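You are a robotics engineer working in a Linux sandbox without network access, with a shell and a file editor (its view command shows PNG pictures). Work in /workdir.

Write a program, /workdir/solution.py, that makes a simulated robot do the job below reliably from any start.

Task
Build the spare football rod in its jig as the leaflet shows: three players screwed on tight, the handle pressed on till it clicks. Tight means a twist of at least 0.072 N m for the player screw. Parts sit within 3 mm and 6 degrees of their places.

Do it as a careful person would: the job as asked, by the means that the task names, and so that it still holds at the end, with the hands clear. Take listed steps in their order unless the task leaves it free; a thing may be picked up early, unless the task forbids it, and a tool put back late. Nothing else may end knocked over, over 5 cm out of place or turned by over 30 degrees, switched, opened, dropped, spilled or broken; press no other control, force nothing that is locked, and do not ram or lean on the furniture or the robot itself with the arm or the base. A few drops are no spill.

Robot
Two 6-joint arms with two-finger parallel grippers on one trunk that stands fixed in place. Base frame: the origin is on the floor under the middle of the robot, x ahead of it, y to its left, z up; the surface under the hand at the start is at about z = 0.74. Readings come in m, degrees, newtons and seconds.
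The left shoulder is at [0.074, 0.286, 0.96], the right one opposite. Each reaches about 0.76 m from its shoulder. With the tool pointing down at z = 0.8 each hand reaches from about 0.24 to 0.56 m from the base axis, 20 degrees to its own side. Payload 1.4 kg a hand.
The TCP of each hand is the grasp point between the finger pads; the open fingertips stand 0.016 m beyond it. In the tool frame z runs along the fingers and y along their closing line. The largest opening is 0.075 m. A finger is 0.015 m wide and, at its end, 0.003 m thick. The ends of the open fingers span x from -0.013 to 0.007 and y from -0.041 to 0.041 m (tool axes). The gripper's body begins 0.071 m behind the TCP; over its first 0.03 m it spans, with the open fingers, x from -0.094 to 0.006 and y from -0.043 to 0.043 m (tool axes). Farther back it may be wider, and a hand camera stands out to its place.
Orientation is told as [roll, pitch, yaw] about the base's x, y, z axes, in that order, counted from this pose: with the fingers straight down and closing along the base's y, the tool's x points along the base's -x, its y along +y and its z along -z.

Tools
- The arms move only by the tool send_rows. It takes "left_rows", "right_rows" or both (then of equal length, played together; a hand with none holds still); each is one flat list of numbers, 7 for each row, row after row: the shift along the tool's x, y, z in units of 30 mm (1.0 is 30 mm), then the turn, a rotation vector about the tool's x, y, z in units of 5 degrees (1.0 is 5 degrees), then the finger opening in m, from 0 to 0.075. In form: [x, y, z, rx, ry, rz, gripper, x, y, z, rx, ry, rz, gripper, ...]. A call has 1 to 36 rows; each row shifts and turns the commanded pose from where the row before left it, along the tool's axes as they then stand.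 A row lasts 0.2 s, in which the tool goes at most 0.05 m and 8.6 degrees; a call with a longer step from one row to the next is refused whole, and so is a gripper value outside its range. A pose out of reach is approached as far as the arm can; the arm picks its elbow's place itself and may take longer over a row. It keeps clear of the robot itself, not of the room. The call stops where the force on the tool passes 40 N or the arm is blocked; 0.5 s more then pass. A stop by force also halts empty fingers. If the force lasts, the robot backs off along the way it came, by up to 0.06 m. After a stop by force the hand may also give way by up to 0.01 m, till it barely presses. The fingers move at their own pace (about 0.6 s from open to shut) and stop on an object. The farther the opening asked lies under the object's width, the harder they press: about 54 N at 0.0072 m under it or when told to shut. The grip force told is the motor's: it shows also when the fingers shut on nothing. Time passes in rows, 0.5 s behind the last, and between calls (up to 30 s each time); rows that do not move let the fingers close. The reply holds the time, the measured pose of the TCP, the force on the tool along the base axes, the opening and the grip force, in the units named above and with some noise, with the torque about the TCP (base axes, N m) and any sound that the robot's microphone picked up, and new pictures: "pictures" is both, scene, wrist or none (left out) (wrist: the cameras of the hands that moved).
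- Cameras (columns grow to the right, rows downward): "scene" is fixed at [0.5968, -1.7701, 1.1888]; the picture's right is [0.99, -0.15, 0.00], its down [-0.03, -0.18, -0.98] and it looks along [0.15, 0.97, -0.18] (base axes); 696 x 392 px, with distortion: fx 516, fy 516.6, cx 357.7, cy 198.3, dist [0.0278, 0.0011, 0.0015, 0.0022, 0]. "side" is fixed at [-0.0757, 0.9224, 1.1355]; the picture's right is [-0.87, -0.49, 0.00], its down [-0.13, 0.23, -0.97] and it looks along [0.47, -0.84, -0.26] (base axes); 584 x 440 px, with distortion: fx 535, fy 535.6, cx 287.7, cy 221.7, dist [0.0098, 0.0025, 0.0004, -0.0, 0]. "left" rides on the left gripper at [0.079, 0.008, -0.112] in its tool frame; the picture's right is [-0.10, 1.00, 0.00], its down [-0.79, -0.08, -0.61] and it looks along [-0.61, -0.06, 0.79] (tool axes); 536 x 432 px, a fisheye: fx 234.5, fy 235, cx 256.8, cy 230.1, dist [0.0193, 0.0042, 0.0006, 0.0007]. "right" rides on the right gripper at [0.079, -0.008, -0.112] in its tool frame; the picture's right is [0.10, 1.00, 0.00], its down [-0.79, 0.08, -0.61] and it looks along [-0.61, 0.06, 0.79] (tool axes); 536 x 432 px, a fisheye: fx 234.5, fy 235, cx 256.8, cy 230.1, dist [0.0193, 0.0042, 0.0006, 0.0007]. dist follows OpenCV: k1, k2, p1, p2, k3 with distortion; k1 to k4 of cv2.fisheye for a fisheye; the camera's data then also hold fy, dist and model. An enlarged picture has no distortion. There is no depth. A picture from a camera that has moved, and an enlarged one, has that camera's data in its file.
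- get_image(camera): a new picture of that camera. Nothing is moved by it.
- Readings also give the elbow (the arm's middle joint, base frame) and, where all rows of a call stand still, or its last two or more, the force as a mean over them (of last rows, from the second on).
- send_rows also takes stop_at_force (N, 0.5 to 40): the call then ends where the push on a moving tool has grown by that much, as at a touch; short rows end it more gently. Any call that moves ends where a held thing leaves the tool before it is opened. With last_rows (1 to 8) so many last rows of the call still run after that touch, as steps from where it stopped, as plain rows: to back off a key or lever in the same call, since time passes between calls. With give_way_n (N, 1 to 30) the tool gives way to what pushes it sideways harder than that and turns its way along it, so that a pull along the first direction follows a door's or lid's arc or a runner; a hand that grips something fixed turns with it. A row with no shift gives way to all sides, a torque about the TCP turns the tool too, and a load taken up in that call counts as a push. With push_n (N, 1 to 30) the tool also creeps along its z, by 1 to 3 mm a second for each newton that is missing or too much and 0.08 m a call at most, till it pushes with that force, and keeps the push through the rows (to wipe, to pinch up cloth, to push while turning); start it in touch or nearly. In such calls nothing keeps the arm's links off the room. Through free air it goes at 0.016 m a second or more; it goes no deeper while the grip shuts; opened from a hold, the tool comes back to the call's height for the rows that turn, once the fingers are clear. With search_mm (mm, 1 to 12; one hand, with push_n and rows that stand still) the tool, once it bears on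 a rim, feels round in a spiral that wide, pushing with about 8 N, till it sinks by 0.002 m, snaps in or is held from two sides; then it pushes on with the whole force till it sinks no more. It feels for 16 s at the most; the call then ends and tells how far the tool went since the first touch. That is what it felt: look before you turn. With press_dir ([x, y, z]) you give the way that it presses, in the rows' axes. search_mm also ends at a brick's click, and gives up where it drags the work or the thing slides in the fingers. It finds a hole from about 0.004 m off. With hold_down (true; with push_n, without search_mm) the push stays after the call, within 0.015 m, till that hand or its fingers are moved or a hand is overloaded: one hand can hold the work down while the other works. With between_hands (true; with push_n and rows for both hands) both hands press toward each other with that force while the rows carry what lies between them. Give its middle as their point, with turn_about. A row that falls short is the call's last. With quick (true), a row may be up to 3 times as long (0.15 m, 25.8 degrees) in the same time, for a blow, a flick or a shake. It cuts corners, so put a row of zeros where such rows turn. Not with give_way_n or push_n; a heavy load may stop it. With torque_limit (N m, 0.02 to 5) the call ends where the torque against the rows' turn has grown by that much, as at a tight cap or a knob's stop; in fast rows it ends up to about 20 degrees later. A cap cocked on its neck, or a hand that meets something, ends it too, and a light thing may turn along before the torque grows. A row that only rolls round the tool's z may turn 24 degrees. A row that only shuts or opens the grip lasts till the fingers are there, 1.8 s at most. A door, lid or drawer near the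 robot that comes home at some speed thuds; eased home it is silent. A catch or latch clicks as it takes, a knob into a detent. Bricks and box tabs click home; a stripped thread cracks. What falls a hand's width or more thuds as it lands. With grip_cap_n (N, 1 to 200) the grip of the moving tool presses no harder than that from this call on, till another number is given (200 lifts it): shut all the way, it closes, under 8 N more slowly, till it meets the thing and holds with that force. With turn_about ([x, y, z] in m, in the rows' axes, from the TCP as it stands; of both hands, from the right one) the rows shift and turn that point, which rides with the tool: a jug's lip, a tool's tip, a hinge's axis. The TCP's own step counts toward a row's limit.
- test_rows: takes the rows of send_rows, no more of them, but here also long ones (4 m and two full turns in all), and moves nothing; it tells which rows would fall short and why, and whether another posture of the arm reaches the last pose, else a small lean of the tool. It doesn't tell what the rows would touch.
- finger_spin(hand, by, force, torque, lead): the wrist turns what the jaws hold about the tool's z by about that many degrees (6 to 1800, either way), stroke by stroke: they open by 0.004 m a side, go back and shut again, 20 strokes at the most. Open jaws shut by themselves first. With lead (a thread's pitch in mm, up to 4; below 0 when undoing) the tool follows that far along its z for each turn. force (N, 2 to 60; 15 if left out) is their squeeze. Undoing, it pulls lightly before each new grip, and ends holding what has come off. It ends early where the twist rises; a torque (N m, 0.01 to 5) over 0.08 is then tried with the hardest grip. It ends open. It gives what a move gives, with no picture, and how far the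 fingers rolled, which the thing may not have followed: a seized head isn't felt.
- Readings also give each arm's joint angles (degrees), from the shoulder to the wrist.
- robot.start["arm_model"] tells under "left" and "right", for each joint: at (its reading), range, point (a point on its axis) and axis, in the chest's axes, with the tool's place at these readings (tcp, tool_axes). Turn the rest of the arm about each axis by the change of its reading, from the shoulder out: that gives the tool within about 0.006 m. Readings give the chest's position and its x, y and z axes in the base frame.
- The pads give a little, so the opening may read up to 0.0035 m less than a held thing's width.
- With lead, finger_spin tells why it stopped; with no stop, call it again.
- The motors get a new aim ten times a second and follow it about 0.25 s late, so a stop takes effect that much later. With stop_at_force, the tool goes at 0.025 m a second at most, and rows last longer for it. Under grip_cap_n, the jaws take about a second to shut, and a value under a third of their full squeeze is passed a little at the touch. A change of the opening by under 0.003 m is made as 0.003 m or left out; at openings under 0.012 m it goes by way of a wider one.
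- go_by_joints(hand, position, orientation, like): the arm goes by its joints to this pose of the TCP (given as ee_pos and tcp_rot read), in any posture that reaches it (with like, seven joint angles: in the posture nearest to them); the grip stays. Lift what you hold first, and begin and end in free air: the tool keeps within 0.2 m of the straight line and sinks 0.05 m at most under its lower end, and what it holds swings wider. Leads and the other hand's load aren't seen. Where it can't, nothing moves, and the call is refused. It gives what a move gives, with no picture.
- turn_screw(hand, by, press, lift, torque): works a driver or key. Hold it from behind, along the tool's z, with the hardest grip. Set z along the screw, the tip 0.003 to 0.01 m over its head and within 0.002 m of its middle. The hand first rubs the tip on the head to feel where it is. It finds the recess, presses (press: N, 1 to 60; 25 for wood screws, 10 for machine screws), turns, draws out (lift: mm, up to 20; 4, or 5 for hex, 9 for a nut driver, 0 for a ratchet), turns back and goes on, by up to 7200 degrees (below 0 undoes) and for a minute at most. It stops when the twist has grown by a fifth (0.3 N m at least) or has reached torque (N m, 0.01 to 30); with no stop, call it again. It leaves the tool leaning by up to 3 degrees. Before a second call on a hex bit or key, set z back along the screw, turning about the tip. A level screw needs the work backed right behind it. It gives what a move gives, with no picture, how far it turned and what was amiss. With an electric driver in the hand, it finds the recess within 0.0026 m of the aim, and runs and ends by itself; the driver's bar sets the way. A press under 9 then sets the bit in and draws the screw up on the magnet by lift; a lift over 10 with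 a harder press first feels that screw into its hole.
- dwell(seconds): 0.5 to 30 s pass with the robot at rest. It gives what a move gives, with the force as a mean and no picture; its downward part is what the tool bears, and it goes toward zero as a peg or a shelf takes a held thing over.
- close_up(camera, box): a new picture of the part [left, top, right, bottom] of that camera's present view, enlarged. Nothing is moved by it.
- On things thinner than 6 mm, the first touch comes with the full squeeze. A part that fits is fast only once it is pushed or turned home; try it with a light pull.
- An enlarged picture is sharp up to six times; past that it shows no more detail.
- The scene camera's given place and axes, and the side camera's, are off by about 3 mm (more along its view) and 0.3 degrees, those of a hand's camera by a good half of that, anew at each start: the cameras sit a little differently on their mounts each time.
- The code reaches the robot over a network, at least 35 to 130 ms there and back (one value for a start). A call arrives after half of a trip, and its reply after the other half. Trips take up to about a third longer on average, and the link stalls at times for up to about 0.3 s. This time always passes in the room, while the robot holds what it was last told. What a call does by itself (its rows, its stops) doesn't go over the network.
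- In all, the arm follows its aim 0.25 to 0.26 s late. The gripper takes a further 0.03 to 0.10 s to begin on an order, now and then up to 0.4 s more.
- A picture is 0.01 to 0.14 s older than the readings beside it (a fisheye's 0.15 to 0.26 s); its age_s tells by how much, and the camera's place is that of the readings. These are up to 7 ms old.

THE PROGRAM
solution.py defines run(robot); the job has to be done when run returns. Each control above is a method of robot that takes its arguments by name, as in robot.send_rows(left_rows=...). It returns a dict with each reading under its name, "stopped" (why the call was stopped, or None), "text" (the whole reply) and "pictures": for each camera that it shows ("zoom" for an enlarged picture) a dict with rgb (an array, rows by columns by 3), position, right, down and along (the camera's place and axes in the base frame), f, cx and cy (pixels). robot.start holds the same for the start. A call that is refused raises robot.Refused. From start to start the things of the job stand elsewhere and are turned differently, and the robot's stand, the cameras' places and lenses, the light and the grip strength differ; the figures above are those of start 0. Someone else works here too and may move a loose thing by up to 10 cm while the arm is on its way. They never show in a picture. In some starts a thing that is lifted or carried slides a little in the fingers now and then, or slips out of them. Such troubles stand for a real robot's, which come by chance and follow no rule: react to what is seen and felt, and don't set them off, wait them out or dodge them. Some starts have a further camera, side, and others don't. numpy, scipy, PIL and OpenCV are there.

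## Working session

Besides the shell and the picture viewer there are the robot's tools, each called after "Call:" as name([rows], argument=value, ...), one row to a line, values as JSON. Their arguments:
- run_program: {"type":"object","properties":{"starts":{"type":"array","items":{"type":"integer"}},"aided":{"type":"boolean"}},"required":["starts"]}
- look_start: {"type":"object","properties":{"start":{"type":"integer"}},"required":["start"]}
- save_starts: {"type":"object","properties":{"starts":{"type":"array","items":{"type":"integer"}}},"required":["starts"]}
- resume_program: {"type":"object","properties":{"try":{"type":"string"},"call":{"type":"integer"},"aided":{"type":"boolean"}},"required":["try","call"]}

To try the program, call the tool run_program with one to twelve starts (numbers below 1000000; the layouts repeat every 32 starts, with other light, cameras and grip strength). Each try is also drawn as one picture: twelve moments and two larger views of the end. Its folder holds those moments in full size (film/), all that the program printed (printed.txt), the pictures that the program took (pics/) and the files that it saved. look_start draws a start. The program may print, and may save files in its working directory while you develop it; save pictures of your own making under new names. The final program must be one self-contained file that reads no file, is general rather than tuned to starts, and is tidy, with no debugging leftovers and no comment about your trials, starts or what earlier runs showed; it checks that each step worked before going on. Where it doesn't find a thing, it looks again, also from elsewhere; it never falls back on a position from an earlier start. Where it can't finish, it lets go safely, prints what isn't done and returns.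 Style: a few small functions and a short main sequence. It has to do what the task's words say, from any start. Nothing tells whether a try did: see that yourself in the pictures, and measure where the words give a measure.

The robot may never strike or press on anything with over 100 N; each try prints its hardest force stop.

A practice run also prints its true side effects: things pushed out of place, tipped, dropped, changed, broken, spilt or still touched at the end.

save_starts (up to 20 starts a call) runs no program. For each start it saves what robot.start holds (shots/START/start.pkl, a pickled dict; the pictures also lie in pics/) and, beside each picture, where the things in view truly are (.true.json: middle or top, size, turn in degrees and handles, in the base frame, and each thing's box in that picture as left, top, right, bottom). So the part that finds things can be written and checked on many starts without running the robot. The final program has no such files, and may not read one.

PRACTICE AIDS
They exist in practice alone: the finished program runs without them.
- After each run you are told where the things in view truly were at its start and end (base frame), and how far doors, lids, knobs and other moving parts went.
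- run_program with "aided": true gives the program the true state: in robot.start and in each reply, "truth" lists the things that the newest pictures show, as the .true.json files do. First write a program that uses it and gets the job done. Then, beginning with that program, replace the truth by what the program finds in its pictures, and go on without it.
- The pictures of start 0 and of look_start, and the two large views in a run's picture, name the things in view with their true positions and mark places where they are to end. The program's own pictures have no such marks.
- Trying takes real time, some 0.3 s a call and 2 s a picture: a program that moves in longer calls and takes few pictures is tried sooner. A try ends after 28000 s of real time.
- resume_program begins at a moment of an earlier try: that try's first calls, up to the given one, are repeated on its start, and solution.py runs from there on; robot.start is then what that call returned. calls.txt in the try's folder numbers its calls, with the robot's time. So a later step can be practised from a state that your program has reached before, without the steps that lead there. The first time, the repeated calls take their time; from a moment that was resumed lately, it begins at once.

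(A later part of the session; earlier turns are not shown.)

```bash
cd /workdir; cat src/a_geometry.py src/b_vision.py
```

```text
"""Builds the spare football rod in its jig: back halves, rod, front halves, screws, handle.

Everything is placed in the jig's frame: the origin lies on the rod's line in the middle nest,
x points to the players' heads, y along the rod to the stop and z up. Lengths are in m and angles
in degrees, but shapes are written in mm. Parts are found by fitting their outlines to the hand
cameras' pictures; the jig's outline tells each arm where it truly is.
"""
import collections
import contextlib
import copy
import itertools
import time

import cv2
import numpy as np
from scipy.spatial.transform import Rotation

MM = 0.001
X, Y, Z = np.eye(3)
DOWN = np.diag([-1.0, 1.0, -1.0])
TABLE, BOARD = -44 * MM, -14 * MM
NEAR, FAR = np.array([-0.22, -0.63]), np.array([0.25, 0.53])
BOARD_NEAR, BOARD_FAR = np.array([-0.092, -0.235]), np.array([0.05, 0.29])
NESTS = (190 * MM, 0.0, -190 * MM)


class Trouble(Exception):
    """A step did not work."""


class OutOfReach(Trouble):
    """The arm cannot make a move, and has not begun it."""


# ---------------------------------------------------------------- geometry

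def unit(v):
    v = np.asarray(v, float)
    return v / np.maximum(np.linalg.norm(v, axis=-1, keepdims=True), 1e-12)


def pose(R=np.eye(3), p=(0, 0, 0)):
    T = np.zeros(np.broadcast_shapes(np.shape(R)[:-2], np.shape(p)[:-1]) + (4, 4))
    T[..., :3, :3], T[..., :3, 3], T[..., 3, 3] = R, p, 1
    return T


def shift(x=0, y=0, z=0):
    return pose(p=np.stack(np.broadcast_arrays(x, y, z), -1))


def turn(axis, degrees):
    angle = np.radians(degrees)[..., None, None]
    cross = np.cross(np.eye(3), axis)
    return pose(np.eye(3) + np.sin(angle) * cross + (1 - np.cos(angle)) * cross @ cross)


def inv(T):
    R = np.swapaxes(T[..., :3, :3], -1, -2)
    return pose(R, -(R @ T[..., :3, 3:])[..., 0])


def apply(T, points):
    return np.asarray(points) @ np.swapaxes(T[..., :3, :3], -1, -2) + (T[:3, 3] if T.ndim == 2 else T[..., None, :3, 3])


def twist(move):
    """The pose that a shift and a rotation vector (radians) give."""
    return pose(Rotation.from_rotvec(move[..., 3:]).as_matrix(), move[..., :3])


def untwist(T):
    return np.concatenate([T[..., :3, 3], Rotation.from_matrix(T[..., :3, :3]).as_rotvec()], -1)


def apart(A, B):
    """Distance and angle between two poses."""
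    move = untwist(inv(A) @ B)
    return np.linalg.norm(move[..., :3], axis=-1), np.degrees(np.linalg.norm(move[..., 3:], axis=-1))


def between(A, B, steps):
    """Poses along the straight way from A to B, without A."""
    return A @ twist(np.outer(np.arange(1, steps + 1) / steps, untwist(inv(A) @ B)))


def heading(T):
    return np.degrees(np.arctan2(T[..., 1, 0], T[..., 0, 0]))


def doubt(mm, degrees):
    """The covariance of a pose that is unsure by so much along and about its axes."""
    return np.diag(np.r_[np.ones(3) * mm * MM, np.radians(np.ones(3) * degrees)] ** 2)


def carried(T):
    """The matrix that retells a small move of a frame for the frame that lies at T in it."""
    R = T[:3, :3].T
    return np.block([[R, -R @ np.cross(np.eye(3), T[:3, 3])], [np.zeros((3, 3)), R]])


def round_about(point, radius):
    return np.asarray(point) + radius * np.array([X, -X, Y, -Y])


def upward(T):
    """The steepest way along the jaws' faces."""
    return unit(Z - T[..., 2:3, 1] * T[..., :3, 1])


def hand_at(tip, yaw=0, tilt=0, lean=0):
    """The tool's pose with its fingertips at `tip`; tilt leans it over its camera, lean along its jaws."""
    return pose(p=tip) @ turn(Z, yaw) @ turn(X, lean) @ turn(Y, -np.asarray(tilt)) @ pose(DOWN) @ shift(z=-TIP)


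# ---------------------------------------------------------------- kinematics

TIP = 16 * MM
SHOULDERS = {'left': (0.06, 0.3, 0.96), 'right': (0.06, -0.3, 0.96)}
UPPER, FORE, CRANK = 0.264, np.hypot(0.06, 0.245), np.arctan2(0.06, 0.245)
LINKS = ((Z, (0, 0, 0)), (Y, (0.02, 0, 0)), (Y, (0, 0, UPPER)), (Y, (-0.06, 0, 0.245)), (-X, (0, 0, 0.074)), (Z, (0, 0, 0)))
FLANGE = np.array([0.044, 0, 0.1663])
LIMITS = np.array([[-100, -30, 28, -84, -84, -115], [100, 110, 162, 85, 84, 115]])


def frames(q):
    """The frame of each joint and of the tool, from the shoulder."""
    chain = [np.eye(4)]
    for k, (axis, offset) in enumerate(LINKS):
        chain.append(chain[-1] @ pose(p=offset) @ turn(axis, q[..., k]))
    return chain[1:] + [chain[-1] @ pose(p=FLANGE)]


def forward(q):
    return frames(q)[-1]


def inverse(T):
    """Joint angles for a tool pose told from the shoulder; out of reach, the elbow comes out straight."""
    wrist = T[..., :3, 3] - T[..., :3, :3] @ FLANGE
    yaw = np.degrees(np.arctan2(wrist[..., 1], wrist[..., 0]))
    local = turn(Z, -yaw) @ T
    pitch = np.arctan2(local[..., 0, 2], local[..., 2, 2]) % (2 * np.pi)
    side = np.degrees(np.arcsin(np.clip(local[..., 1, 2], -1, 1)))
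    roll = heading(turn(X, side) @ turn(Y, -np.degrees(pitch)) @ local)
    out = np.hypot(wrist[..., 0], wrist[..., 1]) - 0.02 - 0.074 * np.sin(pitch)
    up = wrist[..., 2] - 0.074 * np.cos(pitch)
    bend = np.arccos(np.clip((out ** 2 + up ** 2 - UPPER ** 2 - FORE ** 2) / (2 * UPPER * FORE), -1, 1))
    shoulder = np.degrees(np.arctan2(out, up) - np.arctan2(FORE * np.sin(bend), UPPER + FORE * np.cos(bend)))
    elbow = np.degrees(bend + CRANK)
    return np.stack([yaw, shoulder, elbow, np.degrees(pitch) - shoulder - elbow, side, roll], -1)


def jacobian(q):
    """The tool's small moves, in its own axes, for a degree of each joint."""
    return untwist(inv(forward(q)) @ forward(q + 0.01 * np.eye(6))).T / 0.01


def spare(q):
    """How many degrees the joints keep from their limits; of a stretched arm, 2.2 mm of reach count as one."""
    reach = np.sqrt(UPPER ** 2 + FORE ** 2 + 2 * UPPER * FORE * np.cos(np.radians(q[..., 2]) - CRANK))
    return np.minimum(np.minimum(q - LIMITS[0], LIMITS[1] - q).min(-1), (0.5123 - reach) / 0.0022)


# ---------------------------------------------------------------- outlines and how they are fitted

ANY, DARK, LIGHT = (0, 0, 0), (-.58, -.58, -.58), (.58, .58, .58)
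BLUE, WARM, RED = (-.9, -.2, .5), (.7, 0, -.7), (.5, -.9, -.4)


class Shape:
    """A thing's edges and solid boxes. An edge point holds its place, its tangent, the normals of the two
    faces that meet there, the radius of their fillet and how the thing's colour differs from what lies behind."""

    def __init__(self, step=2.0):
        self.step, self.rows, self.solids, self.dark = step, np.zeros((0, 16)), [], []

    def add(self, points, tangent, n1, n2, radius, tone):
        columns = [points * MM, tangent, n1, n2, [radius * MM], tone]
        self.rows = np.vstack([self.rows, np.hstack([np.broadcast_to(c, (len(points), np.shape(c)[-1])) for c in columns])])

    def edge(self, a, b, n1, n2, radius=0, tone=ANY, step=None):
        a, b = np.array(a, float), np.array(b, float)
        n = max(1, int(np.linalg.norm(b - a) / (step or self.step) + 0.37))
        self.add(a + np.outer((np.arange(n) + 0.5) / n, b - a), unit(b - a), unit(n1), unit(n2), radius, tone)

    def solid(self, a, b, inset=0):
        self.solids.append(np.array([np.minimum(a, b) + inset, np.maximum(a, b) - inset]) * MM)

    def box(self, a, b, radius=0, tone=ANY, step=None):
        self.solid(a, b, 0.35 * radius)
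        if tone == DARK:
            self.dark.append(self.solids[-1])
        corner = np.array([np.minimum(a, b) + radius, np.maximum(a, b) - radius], float)
        for (j, k), sj, sk in itertools.product(((1, 2), (2, 0), (0, 1)), (0, 1), (0, 1)):
            ends = corner.copy()
            ends[:, j], ends[:, k] = corner[sj, j], corner[sk, k]
            self.edge(*ends, np.eye(3)[j] * (2 * sj - 1), np.eye(3)[k] * (2 * sk - 1), radius, tone, step)

    def ring(self, centre, radius, normal=Z, tone=ANY, n=16, hole=False):
        """The rim of a round face, or of a hole in a face."""
        u = unit(np.cross(normal, (0.3, 0.5, 0.7)))
        angle = np.arange(n)[:, None] * 2 * np.pi / n
        out = np.cos(angle) * u + np.sin(angle) * np.cross(normal, u)
        self.add(centre + radius * out, np.cross(normal, out), normal, unit(normal + 0.01 * out) if hole else out, 0, tone)

    def tube(self, a, b, radius, tone=ANY, step=None):
        u = unit(np.cross(np.subtract(b, a), (0.3, 0.5, 0.7)))
        v = np.cross(unit(np.subtract(b, a)), u)
        for n1, n2 in ((u, v), (v, -u), (-u, -v), (-v, u)):
            self.edge(a, b, n1, n2, radius, tone, step)


def project(lens, points):
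    """The pixels of points that are told in the camera's own axes."""
    off = np.maximum(np.linalg.norm(points[..., :2], axis=-1, keepdims=True), 1e-9)
    if lens.get('model') == 'fisheye':
        angle = np.arctan2(off, points[..., 2:])
        out = angle * np.polyval(np.r_[lens['dist'][::-1], 1], angle ** 2)
    else:
        out = off / np.maximum(points[..., 2:], MM)
    return points[..., :2] / off * out * (lens['f'], lens.get('fy', lens['f'])) + (lens['cx'], lens['cy'])


def sample(image, pixels):
    return cv2.remap(image, pixels.astype(np.float32), None, cv2.INTER_LINEAR, borderMode=cv2.BORDER_REPLICATE)


class View:
    """A picture, the pose `eye` of its camera, and the pixels that the hand leaves `free`."""

    def __init__(self, picture, eye):
        self.lens, self.eye, self.marks = picture, eye, None
        self.rgb = picture['rgb'].astype(np.float32)
        self.free = np.zeros(self.rgb.shape[:2], np.uint8)
        self.free[3:-3, 3:-3] = 1

    def project(self, points):
        return project(self.lens, (points - self.eye[:3, 3]) @ self.eye[:3, :3])

    def sees(self, pixels):
        rows, columns = self.free.shape
        return self.free[np.clip(pixels[..., 1], 0, rows - 1).astype(int), np.clip(pixels[..., 0], 0, columns - 1).astype(int)] > 0

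    def cover(self, points, margin):
        """Leaves out what the hull of these points hides."""
        hull = cv2.convexHull(np.clip(self.project(points), -3000, 3000).astype(np.int32))
        cv2.fillConvexPoly(self.free, hull, 0)
        cv2.polylines(self.free, [hull], True, 0, 2 * margin)

    def without(self, things, floor=TABLE):
        """A copy that also leaves out what these things cover; what makes up the floor itself covers nothing."""
        view = copy.copy(self)
        view.free = self.free.copy()
        for T, (low, high) in ((T, solid) for shape, T in things for solid in shape.solids):
            points = apply(T, grid(low - 3 * MM, high + 3 * MM, 0.05))
            ahead = apply(inv(self.eye), points)[:, 2] > 0.03
            if ahead.any() and points[:, 2].max() > floor + 4 * MM:
                view.cover(points[ahead], 1)
        return view

    def plan(self, low, high, z, step):
        """The level plane at z as seen from above: its points, their colours and which of them are in view."""
        x, y = np.meshgrid(np.arange(low[0], high[0], step), np.arange(low[1], high[1], step), indexing='ij')
        points = np.stack([x, y, np.full(x.shape, z)], -1)
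        pixels = self.project(points)
        return points, sample(self.rgb, pixels), self.sees(pixels)


def behind(points, eye, solids, inset):
    """Which of the points one of the boxes hides from the eye."""
    if not len(solids):
        return np.zeros(len(points), bool)
    t = (np.array(solids) + [[inset], [-inset]] - points[:, None, None]) / ((eye - points)[:, None, None] + 1e-12)
    near, far = t.min(2).max(2), t.max(2).min(2)
    return ((near < far) & (far > 0) & (near < 1)).any(1)


def outline(view, shape, T, others=()):
    """The edge points that show when the shape lies at T: place on the shape, pixel, outward normal, tone."""
    eye = apply(inv(T), view.eye[:3, 3])
    rows = shape.rows[view.sees(view.project(apply(T, shape.rows[:, :3])))]
    points, tangent, n1, n2, radius, tone = np.split(rows, [3, 6, 9, 12, 13], 1)
    ray = unit(eye - points)
    f1, f2 = (n1 * ray).sum(1), (n2 * ray).sum(1)
    rim, hole = f1 * f2 < 0, ((n1 * n2).sum(1) > 0.99) & (f1 > 0.15)
    crease = (np.minimum(f1, f2) > 0.12) & (radius[:, 0] == 0)
    out = unit(np.cross(tangent, ray))
    out *= np.sign((out * np.where(hole[:, None], n2 - n1, n1 + n2)).sum(1, keepdims=True) + 1e-15)
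    points = points + radius * out
    pixels = view.project(apply(T, points))
    normal = unit(view.project(apply(T, points + 0.1 * MM * tangent)) - pixels)[:, ::-1] * (1, -1)
    normal *= np.sign((normal * (view.project(apply(T, points + 0.1 * MM * out)) - pixels)).sum(1, keepdims=True))
    keep = (rim | hole | crease) & view.sees(pixels) & (np.abs((ray * tangent).sum(1)) < 0.96)
    keep[keep] = ~behind(points[keep], eye, shape.solids, 0.25 * MM)
    black = keep & (tone == DARK).all(1) & ~hole
    keep[black] = ~behind((points + 0.6 * MM * out)[black], (points - 0.03 * ray)[black], shape.dark, 0)
    for other, place in others:
        keep[keep] = ~behind(apply(inv(place) @ T, points[keep]), apply(inv(place), view.eye[:3, 3]), other.solids, -0.5 * MM)
    return points[keep], pixels[keep], normal[keep], (tone * (rim | hole)[:, None])[keep]


def motion(view, T, points, pixels):
    """How the points' pixels follow each of the six small moves of the shape."""
    return np.moveaxis(view.project(apply(T @ twist(np.eye(6) * 1e-5), points)) - pixels, 0, -1) / 1e-5


def contrast(step, tone):
    """How much a colour step, inside less outside, looks like the edge that is expected."""
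    return np.where(tone.any(-1), np.maximum((step * tone).sum(-1), 0), 0.7 * np.linalg.norm(step, axis=-1))


def search(view, shape, T, unsure, others=(), tries=1500):
    """Places a shape roughly: ever narrower random tries, scored on ever sharper copies of the picture."""
    rng = np.random.default_rng(0)
    seen = outline(view, shape, T, others)
    if len(seen[0]) < 10:
        return T
    pick = rng.permutation(len(seen[0]))[:160]
    points, pixels, normal, tone = (part[pick] for part in seen)
    spread = np.linalg.cholesky(unsure)
    follow = motion(view, T, points, pixels) @ spread
    width = np.sqrt((follow ** 2).sum((1, 2)).mean() / 2)
    moves = np.vstack([np.zeros(6), rng.normal(size=(tries, 6))])
    for shrink in (0.4, 0.2, 0.1, 0.05):
        blur = float(np.clip(width * shrink * 0.5, 1.2, 7))
        image = cv2.GaussianBlur(view.rgb, (0, 0), blur * 0.7)
        at = pixels + np.einsum('nij,mj->mni', follow, moves)
        strength = contrast(sample(image, at - blur * normal) - sample(image, at + blur * normal), tone)
        best = moves[np.argsort(0.003 * (moves ** 2).sum(1) - (strength / (strength + 40)).mean(1))[:15]]
        moves = np.vstack([best, best[rng.integers(15, size=tries // 2)] + rng.normal(size=(tries // 2, 6)) * shrink])
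    return T @ twist(spread @ best[0])


def peaks(view, pixels, normal, tone, reach):
    """The edges of the picture that lie across each outline point: their offsets and strengths (0 to 1)."""
    k = np.arange(-reach - 2, reach + 3)
    line = pixels[:, None] + k[:, None] * normal[:, None]
    colour = sum(sample(view.rgb, line + side * normal[:, None, ::-1] * (1, -1)) for side in (-1.5, 0, 1.5)) / 3
    step = contrast(colour[:, :-2] - colour[:, 2:], tone[:, None])
    before, here, after = step[:, :-2], step[:, 1:-1], step[:, 2:]
    top = (here >= before) & (here > after) & (here > 4)
    offset = k[2:-2] + 0.5 * (after - before) / np.maximum(2 * here - before - after, 1e-6)
    return top * offset, top * here / (here + 15) * np.sqrt(here / (here.max(1, keepdims=True) + 1e-6))


def fit(view, shape, T, unsure, others=(), rough=True):
    """Places a shape on the picture's edges. Gives its pose, the share of its outline that was found,
    and the information that the picture holds about the pose."""
    start, prior = T, np.linalg.inv(unsure)
    if rough:
        T = search(view, shape, T, unsure, others)
    for reach in (8, 5, 3):
        points, pixels, normal, tone = outline(view, shape, T, others)
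        if len(points) < 10:
            return start, 0.0, np.zeros((6, 6))
        follow = np.einsum('ni,nij->nj', normal, motion(view, T, points, pixels))
        offset, strength = peaks(view, pixels, normal, tone, reach)
        gone, move = untwist(inv(start) @ T), np.zeros(6)
        for width in np.geomspace(reach * 0.6, max(0.6, reach * 0.2), 6):
            weight = strength * np.exp(-0.5 * ((offset - (follow @ move)[:, None]) / width) ** 2)
            weight /= (weight.sum(1, keepdims=True) + 0.15) * max(1.0, width) ** 2
            information = follow.T * weight.sum(1) @ follow
            move = np.linalg.solve(information + prior, follow.T @ (weight * offset).sum(1) - prior @ gone)
        T = T @ twist(move)
    found = ((np.abs(offset - (follow @ move)[:, None]) < 1.3) & (strength > 0.25)).any(1)
    return T, found.mean(), information
```

```bash
cd /workdir; cat src/c_shapes.py src/d_arm.py
```

```text
# ---------------------------------------------------------------- the things' shapes

def jig_shape():
    shape = Shape(3)
    for y in np.array(NESTS) / MM:
        for side in (1, -1):
            shape.box((-21.9, y + side * 15.5, -14), (22.45, y + side * 20.4, -8.75), 0.9, DARK)
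            shape.box((17.55, y + side * 11.4, -14), (22.45, y + side * 15.5, -8.75), 0.9, DARK)
            shape.box((-76.55, y + side * 11.5, -14), (-62.15, y + side * 15.95, -2.75), 0.9, DARK)
        shape.box((-81.45, y - 15.95, -14), (-76.55, y + 15.95, -2.75), 0.9, DARK)
        shape.box((-76.55, y - 11, -14), (-58, y + 11, -8), 0.7, DARK)
    for y in (-222, 246):
        shape.solid((-93, y, -44), (50, y + 32, -32))
    shape.box((-92, -234.9, -32), (50, 289.9, -14), 1.6, ANY, 6)
    shape.box((-19.8, 270.8, -14), (20, 287.9, 13.8), 1.5, WARM)
    return shape


def half_shape(up):
    """A player's front (up = 1) or back (-1) half, from the rod's line on its parting face, head to x."""
    shape, top = Shape(), up * 14
    shape.box((-76, -10.9, 0), (-61.4, 10.9, up * 8), 0.2, DARK)
    shape.box((-61.4, -7.75, 0), (-37.1, 7.75, up * 6.6), 1.4, BLUE)
    shape.box((-37.1, -12.5, 0), (-22.2, 12.5, up * 10.5), 1.7, LIGHT)
    shape.solid((-22.2, -15, up * 8.2), (17, 15, top))
    shape.solid((17, -8, 0), (34, 8, up * 7))
    for x, out in ((-22.2, -X), (17, X)):
        groove = out[0] * 8.2
        shape.solid((x, -15, 0), (groove, 15, top))
        shape.edge((x, -15, 0), (x, 15, 0), out, -up * Z, 0, BLUE)
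        shape.edge((x, -15, top), (x, 15, top), out, up * Z, 0, BLUE)
        shape.edge((groove, -15, 0), (groove, 15, 0), -out, -up * Z)
        for side in (1, -1):
            shape.edge((x, side * 15, 0), (x, side * 15, top), out, side * Y, 0, BLUE)
            shape.edge((x, side * 15, 0), (groove, side * 15, 0), -up * Z, side * Y, 0, BLUE)
    for side in (1, -1):
        shape.edge((-22.2, side * 15, top), (17, side * 15, top), up * Z, side * Y, 0, BLUE)
    if up > 0:
        shape.ring((0, 0, 14), 2.7, Z, DARK, 16, hole=True)
        for x, out in ((-18.7, -X), (-13.4, X)):
            shape.edge((x, -14, 14), (x, 14, 14), Z, Z + 0.01 * out, 0, LIGHT, 1.5)
    else:
        shape.ring((0, 0, -7.7), 3.8, Z, WARM, 16, hole=True)
        shape.ring((26.1, 0, 0), 9.85, Z, ANY, 24)
    return shape


def handle_shape():
    """The handle, from its middle, with the bore to x."""
    shape = Shape(3)
    sides = turn(X, np.arange(-1, 8) * 45.0)[:, :3, 1]
    corners = turn(X, np.arange(9) * 45.0 - 22.5)[:, :3, 1] / np.cos(np.pi / 8)
    for before, side, a, b in zip(sides, sides[1:], corners, corners[1:]):
        shape.edge(15.6 * a - 45.9 * X, 15.6 * a + 48.1 * X, before, side, 0, WARM, 5)
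        for out, length, radius in ((X, 48.1, 14.2), (-X, 45.9, 12)):
            shape.edge(15.6 * a + length * out, 15.6 * b + length * out, side, side + out, 0, WARM)
            shape.edge(radius * a + 50 * out, radius * b + 50 * out, out, side + out, 0, WARM)
    shape.solid((-47, -15, -6.4), (47, 15, 6.4))
    shape.solid((-47, -10.9, -10.9), (47, 10.9, 10.9))
    shape.solid((-47, -6.4, -15), (47, 6.4, 15))
    return shape


def rod_shape():
    """The rod, from its middle hole, with the plain end to x. It mirrors the room: only its holes and its ring show well."""
    shape = Shape(1.5)
    shape.solid((-330, -7.4, -3), (270, 7.4, 3))
    shape.solid((-330, -5.6, -5.6), (270, 5.6, 5.6))
    shape.solid((-330, -3, -7.4), (270, 3, 7.4))
    shape.tube((-284.6, 0, 0), (-274.7, 0, 0), 8, RED)
    out = turn(X, np.arange(0, 360, 12.0))[:, :3, 1]
    for x, away in ((-284.6, -X), (-274.7, X)):
        shape.add(x * X + 8 * out, np.cross(X, out), out, unit(out + 0.01 * away), 0, RED)
    away = turn(Z, np.arange(0, 360, 15.0))[:, :3, 0]
    out = away * Y * 3 / 8 + np.sqrt(1 - (away[:, 1:2] * 3 / 8) ** 2) * Z
    for x in np.array(NESTS) / MM:
        shape.add(8 * out + (x + 3 * away) * X, unit(np.cross(out, away)), out, unit(out + 0.01 * away), 0, ANY)
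    return shape


def end_shape():
    """The end of the rod that stands out of the jig, in the jig's frame."""
    shape = Shape(2)
    shape.tube((0, -328.5, 0), (0, -240, 0), 8)
    shape.tube((0, -284.6, 0), (0, -274.7, 0), 8, RED, 0.7)
    shape.ring((0, -330, 0), 6.8, -Y, ANY, 48)
    out = turn(Y, np.arange(0, 360, 8.0))[:, :3, 0]
    for y, away in ((-284.6, -Y), (-274.7, Y)):
        shape.add(y * Y + 8 * out, np.cross(Y, out), out, unit(out + 0.01 * away), 0, RED)
    return shape


def rest_shape(shape):
    """Adds the rod's rest to a shape, in the frame of the rod that lies in it."""
    shape.box((-230, -16, -22), (170, 16, -18), 1.5, WARM, 4)
    for x, side in itertools.product((-230, 150), (1, -1)):
        shape.box((x, side * 8, -18), (x + 20, side * 16, 0.9), 0.5, WARM)
    return shape


def screw_shape():
    """A screw, from the top of its head, with the tip to x."""
    shape = Shape(1)
    shape.tube((1, 0, 0), (4, 0, 0), 4.45, ANY, 0.5)
    shape.tube((4.5, 0, 0), (30.3, 0, 0), 2.4, ANY, 0.7)
    for x, radius, normal in ((0, 3.4, -X), (4, 4.45, X), (31, 1.85, X)):
        shape.ring((x, 0, 0), radius, normal, ANY, 24)
    shape.solid((0.3, -3.3, -3.3), (3.9, 3.3, 3.3))
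    shape.solid((4, -1.8, -1.8), (30.8, 1.8, 1.8))
    return shape


def block_shape(*boxes, tone=WARM):
    shape = Shape(4)
    for low, high in boxes:
        shape.box(low, high, 0, tone)
    return shape


def tips_shape(opening):
    """The fingertips as the hand's own camera sees them."""
    shape = Shape(1)
    for side in (1, -1):
        y = side * opening / MM / 2
        shape.edge((6, y + side * 3, 14), (6, y + side * 6.5, -10), X, side * Y, 0, DARK)
        shape.edge((6, y + side * 0.5, 16), (6, y + side * 2.5, 16), X, Z, 0, DARK, 0.25)
        shape.edge((-8, y, 13), (-30, y, -9), -side * Y, Z - X, 0, DARK)
    return shape


JIG, BACK, FRONT, HANDLE, SCREW = jig_shape(), half_shape(-1), half_shape(1), handle_shape(), screw_shape()
ROD_HOME = turn(Z, 90)
ROD, ROD_END, ROD_REST, RESTING_ROD = rod_shape(), end_shape(), rest_shape(Shape()), rest_shape(rod_shape())
SCREW_BLOCK = block_shape(((-20, -50, -20), (20, 50, 0)))
TOOL_BLOCK = block_shape(((-52, -35, -70), (52, 35, 0)))
TOOL_BLOCK.solid((-30, -30, 0), (30, 30, 165))
SCREWDRIVER = block_shape(((-50, -17, -15), (55, 17, 17)), ((55, -7, -15), (160, 7, 4)))
LEAFLET = block_shape(*(((20 * k, -245, 0), (200, 245, 35 * k + 25)) for k in range(8)))
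UNSEEN = block_shape(((-300, -750, 0), (250, 650, 40)), ((230, -750, 0), (400, 650, 270)), ((0, -560, 0), (130, -400, 235)))
FINGER = np.array([(x, y, z) for z, back, thick in ((16, -6, 3), (-12, -34, 6.5), (-35, -63, 15), (-44, -94, 19), (-71, -94, 30))
                   for x in (6, back) for y in (0, thick)]) * MM
PALM = np.array(list(itertools.product((-94, 6), (-62, 62), (-71, -130)))) * MM
CAMERA = np.array([79, 0, -112]) * MM


def grid(low, high, step):
    """Points on the faces of a box."""
    points = np.array(list(itertools.product(*(np.linspace(a, b, int(np.ceil((b - a) / step)) + 1) for a, b in zip(low, high)))))
    return points[(np.isclose(points, low) | np.isclose(points, high)).any(1)]


def finger_skin(heights):
    back, thick = (np.interp(-np.array(heights) * MM, -FINGER[3::4, 2], FINGER[3::4, k]) for k in (0, 1))
    return np.array([(x, y, z * MM) for z, b, t in zip(heights, back, thick) for x in np.linspace(6 * MM, b, 4) for y in (0, t)])


BLADE, SHANK = finger_skin((16, 13, 10, 6, 2, -3, -8, -14)), finger_skin((-21, -28, -35, -40, -44, -55, -66))
WRIST = np.vstack([grid((-0.094, -0.048, -0.105), (0.006, 0.048, -0.071), 0.034), grid((-0.075, -0.03, -0.2), (-0.013, 0.03, -0.13), 0.035),
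                   CAMERA + grid((-0.012, -0.02, -0.012), (0.012, 0.02, 0.012), 0.024), CAMERA - (0.04, 0, 0)])
FOREARM, WRIST_MOTOR = grid((-0.095, -0.03, 0.07), (-0.025, 0.03, 0.28), 0.07), grid((-0.1, -0.033, 0.04), (0.03, 0.033, 0.11), 0.045)


def finger(side, opening, points=FINGER):
    return (points + opening / 2 * Y) * (1, side, 1)


# ---------------------------------------------------------------- an arm

STICTION = np.array([0.28, 0.85, 0.5, 0.35, 0.45, 0.45])
PLAY = np.array([0.18, 0, 0, 0, 0, 0.2])
STIFFNESS = np.array([80, 80, 70, 20, 10, 10])
FLAT = np.array([1, 1, 0, 0, 0, 1])
SHAKE = np.array([0, 0, 0, 0, 1.5, 1.5])
DRIFT = doubt(1.0, 0.4)
STRIDE = np.array([1.5, 1.5, 1.5, 2.5, 2.5, 3.5])
BASE, OFFSET, SAG, MOUNT, REST = (slice(a, b) for a, b in ((0, 3), (3, 9), (9, 12), (12, 18), (18, 24)))


def camera_axes(picture):
    return Rotation.from_matrix(np.array([picture['right'], picture['down'], picture['along']]).T).as_matrix()


def yielding(q, load):
    """How far the joints yield when the tool exerts a load: a force, and the point on the tool where it acts."""
    force = load[0] @ forward(q)[:3, :3]
    return np.degrees(np.degrees(np.r_[force, np.cross(load[1], force)] @ jacobian(q)) / STIFFNESS)


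class Arm:
    """An arm with its camera. Its readings are off, so a Kalman filter, fed with views of the jig and the fingers,
    keeps an `error`: the shoulder's place, the joints' offsets and sag, the camera's seat, and a rest that drifts."""

    def __init__(self, robot, hand):
        self.robot, self.hand, self.opening, self.parked = robot, hand, 0.075, False
        self.side, self.heard = 1 if hand == 'left' else -1, ''
        self.held, self.hold, self.wide = None, np.eye(4), 0.075
        self.error = np.r_[np.subtract(SHOULDERS[hand], (0.5, 0.15, 0.74 - TABLE)), np.zeros(6), 0.15, 0.5, 0.8, np.zeros(12)]
        self.unsure = np.diag(np.r_[0.1, 0.1, 0.005, 1, 1, 1, 3, 3, 3, 0.3, 0.4, 0.4,
                                    np.diag(doubt((2, 2, 3), 0.35)) ** 0.5, np.diag(DRIFT) ** 0.5] ** 2)
        self.q, self.slack = None, np.zeros(6)
        self.read(robot.start)
        self.command, self.aim, self.load = forward(self.q), self.q, np.zeros((2, 3))
        self.lens = robot.start['pictures'][hand]
        self.seat = pose(self.told[:3, :3].T @ camera_axes(self.lens), CAMERA + self.side * 7.7 * MM * Y)

    def call(self, control, **arguments):
        try:
            reply = getattr(self.robot, control)(**arguments)
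        except self.robot.Refused as refusal:
            raise Trouble('the robot refused: %s' % refusal)
        self.heard += str(reply.get('heard') or '')
        return reply

    def read(self, reply):
        self.reply, self.width = reply, reply[self.hand + '_grip_width']
        R = Rotation.from_euler('xyz', reply[self.hand + '_tcp_rot'], degrees=True).as_matrix()
        self.told = pose(R @ DOWN, reply[self.hand + '_ee_pos'])
        q = inverse(pose(p=-np.array(SHOULDERS[self.hand])) @ self.told)
        if self.q is not None:
            self.slack = np.clip(self.slack - (q - self.q), -PLAY, PLAY)
            distance, angle = apart(forward(self.q), forward(q))
            keep = np.r_[np.ones(18), np.full(6, np.exp(-(distance + angle * 0.003) / 0.2))]
            self.error *= keep
            self.unsure *= np.outer(keep, keep)
            self.unsure[REST, REST] += DRIFT * (1 - keep[-1] ** 2) + doubt(0.2, 0.05)
        self.q = q
        self.carry()

    def carry(self):
        if self.held:
            self.held.T = self.tool @ self.hold

    def bend(self, q, error):
        """What the joints' true angles have beyond their readings."""
        return error[..., OFFSET] + error[..., SAG] * np.sin(np.radians(q[..., 1:4].cumsum(-1))) @ np.eye(6)[1:4]

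    def at(self, q, error=None):
        """Where the tool truly is at these readings."""
        error = self.error if error is None else error
        return pose(p=error[..., BASE]) @ forward(q + self.bend(q, error)) @ twist(error[..., REST])

    def joints(self, T):
        """The readings at which the tool truly is at T."""
        q = inverse(pose(p=-self.error[BASE]) @ T @ inv(twist(self.error[REST])))
        return q - self.bend(q - self.bend(q, self.error), self.error)

    @property
    def tool(self):
        return self.at(self.q + self.slack)

    def mount(self, error):
        return self.seat @ twist(error[..., MOUNT])

    def camera(self, error):
        return self.at(self.q + self.slack, error) @ self.mount(error)

    def effect(self, shown):
        """How a pose that depends on `error` follows each part of it."""
        return untwist(inv(shown(self.error)) @ shown(self.error + 1e-6 * np.eye(24))).T / 1e-6

    def doubt_of(self, T):
        """How unsure the arm is of where a thing that lies at T shows in its pictures."""
        effect = self.effect(lambda error: inv(self.camera(error)) @ T)
        return effect @ self.unsure @ effect.T

    def learn(self, shown, seen, information):
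        """Takes in the pose `seen` that a picture gives for what `shown` works out from the error."""
        noise = np.linalg.inv(information + np.linalg.inv(doubt(1000, 300))) + doubt(0.1, 0.05)
        before = self.error.copy()
        for _ in range(3):
            effect = self.effect(shown)
            gain = self.unsure @ effect.T @ np.linalg.inv(effect @ self.unsure @ effect.T + noise)
            self.error = before + gain @ (untwist(inv(shown(self.error)) @ seen) + effect @ (self.error - before))
        self.unsure -= gain @ effect @ self.unsure
        self.carry()

    def reaches(self, q):
        """Whether these readings keep within the joints' ranges and off the beam under the shoulders."""
        x, _, z = np.moveaxis(apply(forward(q), [(-0.044, 0, -0.06), CAMERA]), -1, 0)
        return (spare(q) > 0) & (np.hypot(x + 0.01, np.maximum(z + 0.182, 0)) > (0.205, 0.15)).all(-1)

    def rows(self, way):
        """The rows that lead the commanded pose through these poses. The robot rounds each; the next makes up for it."""
        rows, command = [], self.command
        for goal in way:
            distance, angle = apart(command, goal)
            for T in between(command, goal, int(max(distance / 0.048, angle / 8.4)) + 1):
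                move = untwist(inv(command) @ T)
                move = np.r_[move[:3].round(4), np.radians(np.degrees(move[3:]).round(2))]
                command = command @ twist(move)
                rows.append((np.r_[move[:3] / 0.03, np.degrees(move[3:]) / 5, self.opening], command))
        return rows

    def send(self, aims, opening=None, load=None, **options):
        """Commands joint angles, one after the other, ahead by as much as the joints yield to the load, which changes evenly."""
        self.opening = self.opening if opening is None else opening
        aims = np.atleast_2d(aims)
        loads = np.linspace(self.load, self.load if load is None else load, len(aims) + 1)[1:]
        rows = self.rows(forward(aims + [yielding(*both) for both in zip(aims, loads)]))
        if spare(aims).min() < min(-2.5, spare(self.aim) - 1):
            raise OutOfReach('a pose is out of reach')
        for first in range(0, len(rows), 36):
            numbers, commands = map(np.array, zip(*rows[first:first + 36]))
            order = {self.hand + '_rows': numbers.ravel().tolist()}
            if apart(self.command, commands)[0].max() > 0.03 and 'fall short' in self.call('test_rows', **order)['text']:
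                raise OutOfReach('the arm cannot go that way')
            self.read(self.call('send_rows', **order, **options))
            self.command, self.load = commands[-1], loads[-1]
            self.aim = aims[-1] if first + 36 >= len(rows) else self.q
            if self.reply['stopped']:
                reason = self.reply['stopped']
                self.relax()
                raise Trouble('the arm was stopped: %s' % reason)
            if self.held and self.width < 2 * MM:
                raise Trouble('it slipped out of the hand')

    def relax(self):
        """Commands the very pose that is read."""
        self.command, self.aim, self.load = forward(self.q), self.q, np.zeros((2, 3))
        self.read(self.call('go_by_joints', hand=self.hand, position=self.reply[self.hand + '_ee_pos'],
                            orientation=self.reply[self.hand + '_tcp_rot']))

    def follow(self, way, **options):
        """Goes through these readings, each joint commanded ahead by as much as it sticks."""
        aims, lead, rest = [], np.clip(self.aim - self.q, -STICTION, STICTION), self.q + self.slack
        for q in way:
            moving = np.abs(q - rest) > 0.1
            lead = np.where(moving, np.sign(q - rest) * (0.9 * STICTION + PLAY), lead)
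            rest = np.where(moving, q, rest)
            aims.append(q + lead)
        self.send(aims, **options)

    def glide(self, T, step=0.012):
        """Goes straight to T."""
        distance, angle = apart(self.tool, T)
        self.follow(self.joints(between(self.tool, T, int(max(distance / step, angle / 5)) + 1)))

    def rise(self, way, step=0.012):
        """Takes the tool up; where it cannot go straight, the shoulder lifts it."""
        try:
            self.glide(pose(p=way) @ self.tool, step)
        except OutOfReach:
            self.follow(self.q - np.outer(np.arange(1, 6), np.eye(6)[1]))

    def peck(self, goal, hold, back):
        """Backs off and comes afresh, always in the same manner, so that the frame at `hold` on the tool misses the goal
        by much the same each time; gives that miss. The first joint is too coarse for small steps: the wrist stands in."""
        q, top = (self.joints(pose(p=step) @ goal @ inv(hold)) for step in (0 * back, back))
        lead = np.where(np.abs(q - top) > 0.3, 0.8 * np.sign(q - top) * STICTION, -0.17 * SHAKE)
        gap = self.q[0] + self.slack[0] - q[0]
        if abs(gap) < 0.35 and lead[0] == 0:
            follow = carried(hold) @ jacobian(q) * np.array([[1], [1], [1], [0.02], [0.02], [0.05]])
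            step = np.r_[self.aim[0] - q[0], -gap * np.linalg.lstsq(follow[:, 1:], follow[:, 0], rcond=None)[0]]
        else:
            step = np.eye(6)[0] * -np.sign(gap) * (lead[0] == 0) * (0.8 * STICTION + PLAY)
        way = [top - lead + SHAKE] * 2 + [top - lead] * 2 + list(np.linspace(top, q, 5)[1:] + lead)
        self.send(way + step)
        return untwist(inv(goal) @ self.tool @ hold)

    def land(self, T, tolerance, touch=False):
        """Brings the tool to T, within the tolerance if a few tries do it; with `touch`, its fingertips feel for the table there."""
        tip, miss = pose(T[:3, :3].T, TIP * Z), np.zeros(6)
        learnt = FLAT if touch else np.ones(6)
        for gain in (0.7, 0.5, 0.4, 0.3, 0.3, 0.3):
            miss += gain * learnt * (self.peck(T @ tip @ twist(-miss) @ shift(z=-5 * MM * touch), tip, 20 * MM * upward(T)) - miss)
            if np.linalg.norm((untwist(inv(T @ tip) @ self.tool @ tip) * learnt)[:3]) < tolerance:
                break

    def grip(self, opening):
        self.send([self.aim] * 3, opening)

    def look(self, points=None, margin=12):
        """The camera's whole picture, or an enlarged one of these points."""
        time.sleep(0.25)
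        if points is None:
            picture = self.call('get_image', camera=self.hand)['pictures'][self.hand]
        else:
            size = np.array(self.lens['rgb'].shape[1::-1])
            pixels = np.clip(project(self.lens, apply(inv(self.camera(self.error)), points)), 0, size)
            half = np.clip(np.ptp(pixels, axis=0).max() / 2 + margin, 40, 150)
            middle = np.clip((pixels.min(0) + pixels.max(0)) / 2, half * 0.8, size - half * 0.8)
            box = np.clip([middle - half, middle + half], 0, size).astype(int).ravel().tolist()
            picture = self.call('close_up', camera=self.hand, box=box)['pictures']['zoom']
        aside = pose((self.told @ self.seat)[:3, :3].T @ camera_axes(picture))
        view = View(picture, self.camera(self.error) @ aside)
        view.aside, margin = aside, int(picture['f'] / 90) + 1
        for side, k in itertools.product((1, -1), (0, 4, 8, 12)):
            view.cover(apply(self.tool, finger(side, self.width)[k:k + 8]), margin)
        view.cover(apply(self.tool, PALM), margin)
        return view

    def fix(self, view, others=(), shape=JIG, guess=np.eye(4), unsure=None):
        """Finds the jig in the view and learns from it where the tool is; says whether that worked."""
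        unsure = 2 * self.doubt_of(np.eye(4)) if unsure is None else unsure
        if len(outline(view, shape, guess, others)[0]) < 35:
            return False
        seen, share, information = fit(view, shape, guess, unsure, others)
        note('fix', view, Thing(shape, guess), seen, share)
        if share < 0.55:
            return False
        self.learn(lambda error: inv(self.camera(error)), inv(self.camera(self.error)) @ seen, information / 4)
        view.eye = self.camera(self.error) @ view.aside
        return True

    def find_fingers(self):
        """Learns from the open fingertips how the camera truly sits on the hand."""
        view = self.look(apply(self.tool, [(0, side * 0.045, z) for side in (1, -1) for z in (TIP, -0.02)]))
        view.free[3:-3, 3:-3] = 1
        seen, share, information = fit(view, tips_shape(self.width), self.tool, doubt(2, 0.3))
        if share > 0.6:
            self.learn(lambda error: inv(self.mount(error)), inv(self.camera(self.error)) @ seen, information / 16)
        return share > 0.6
```

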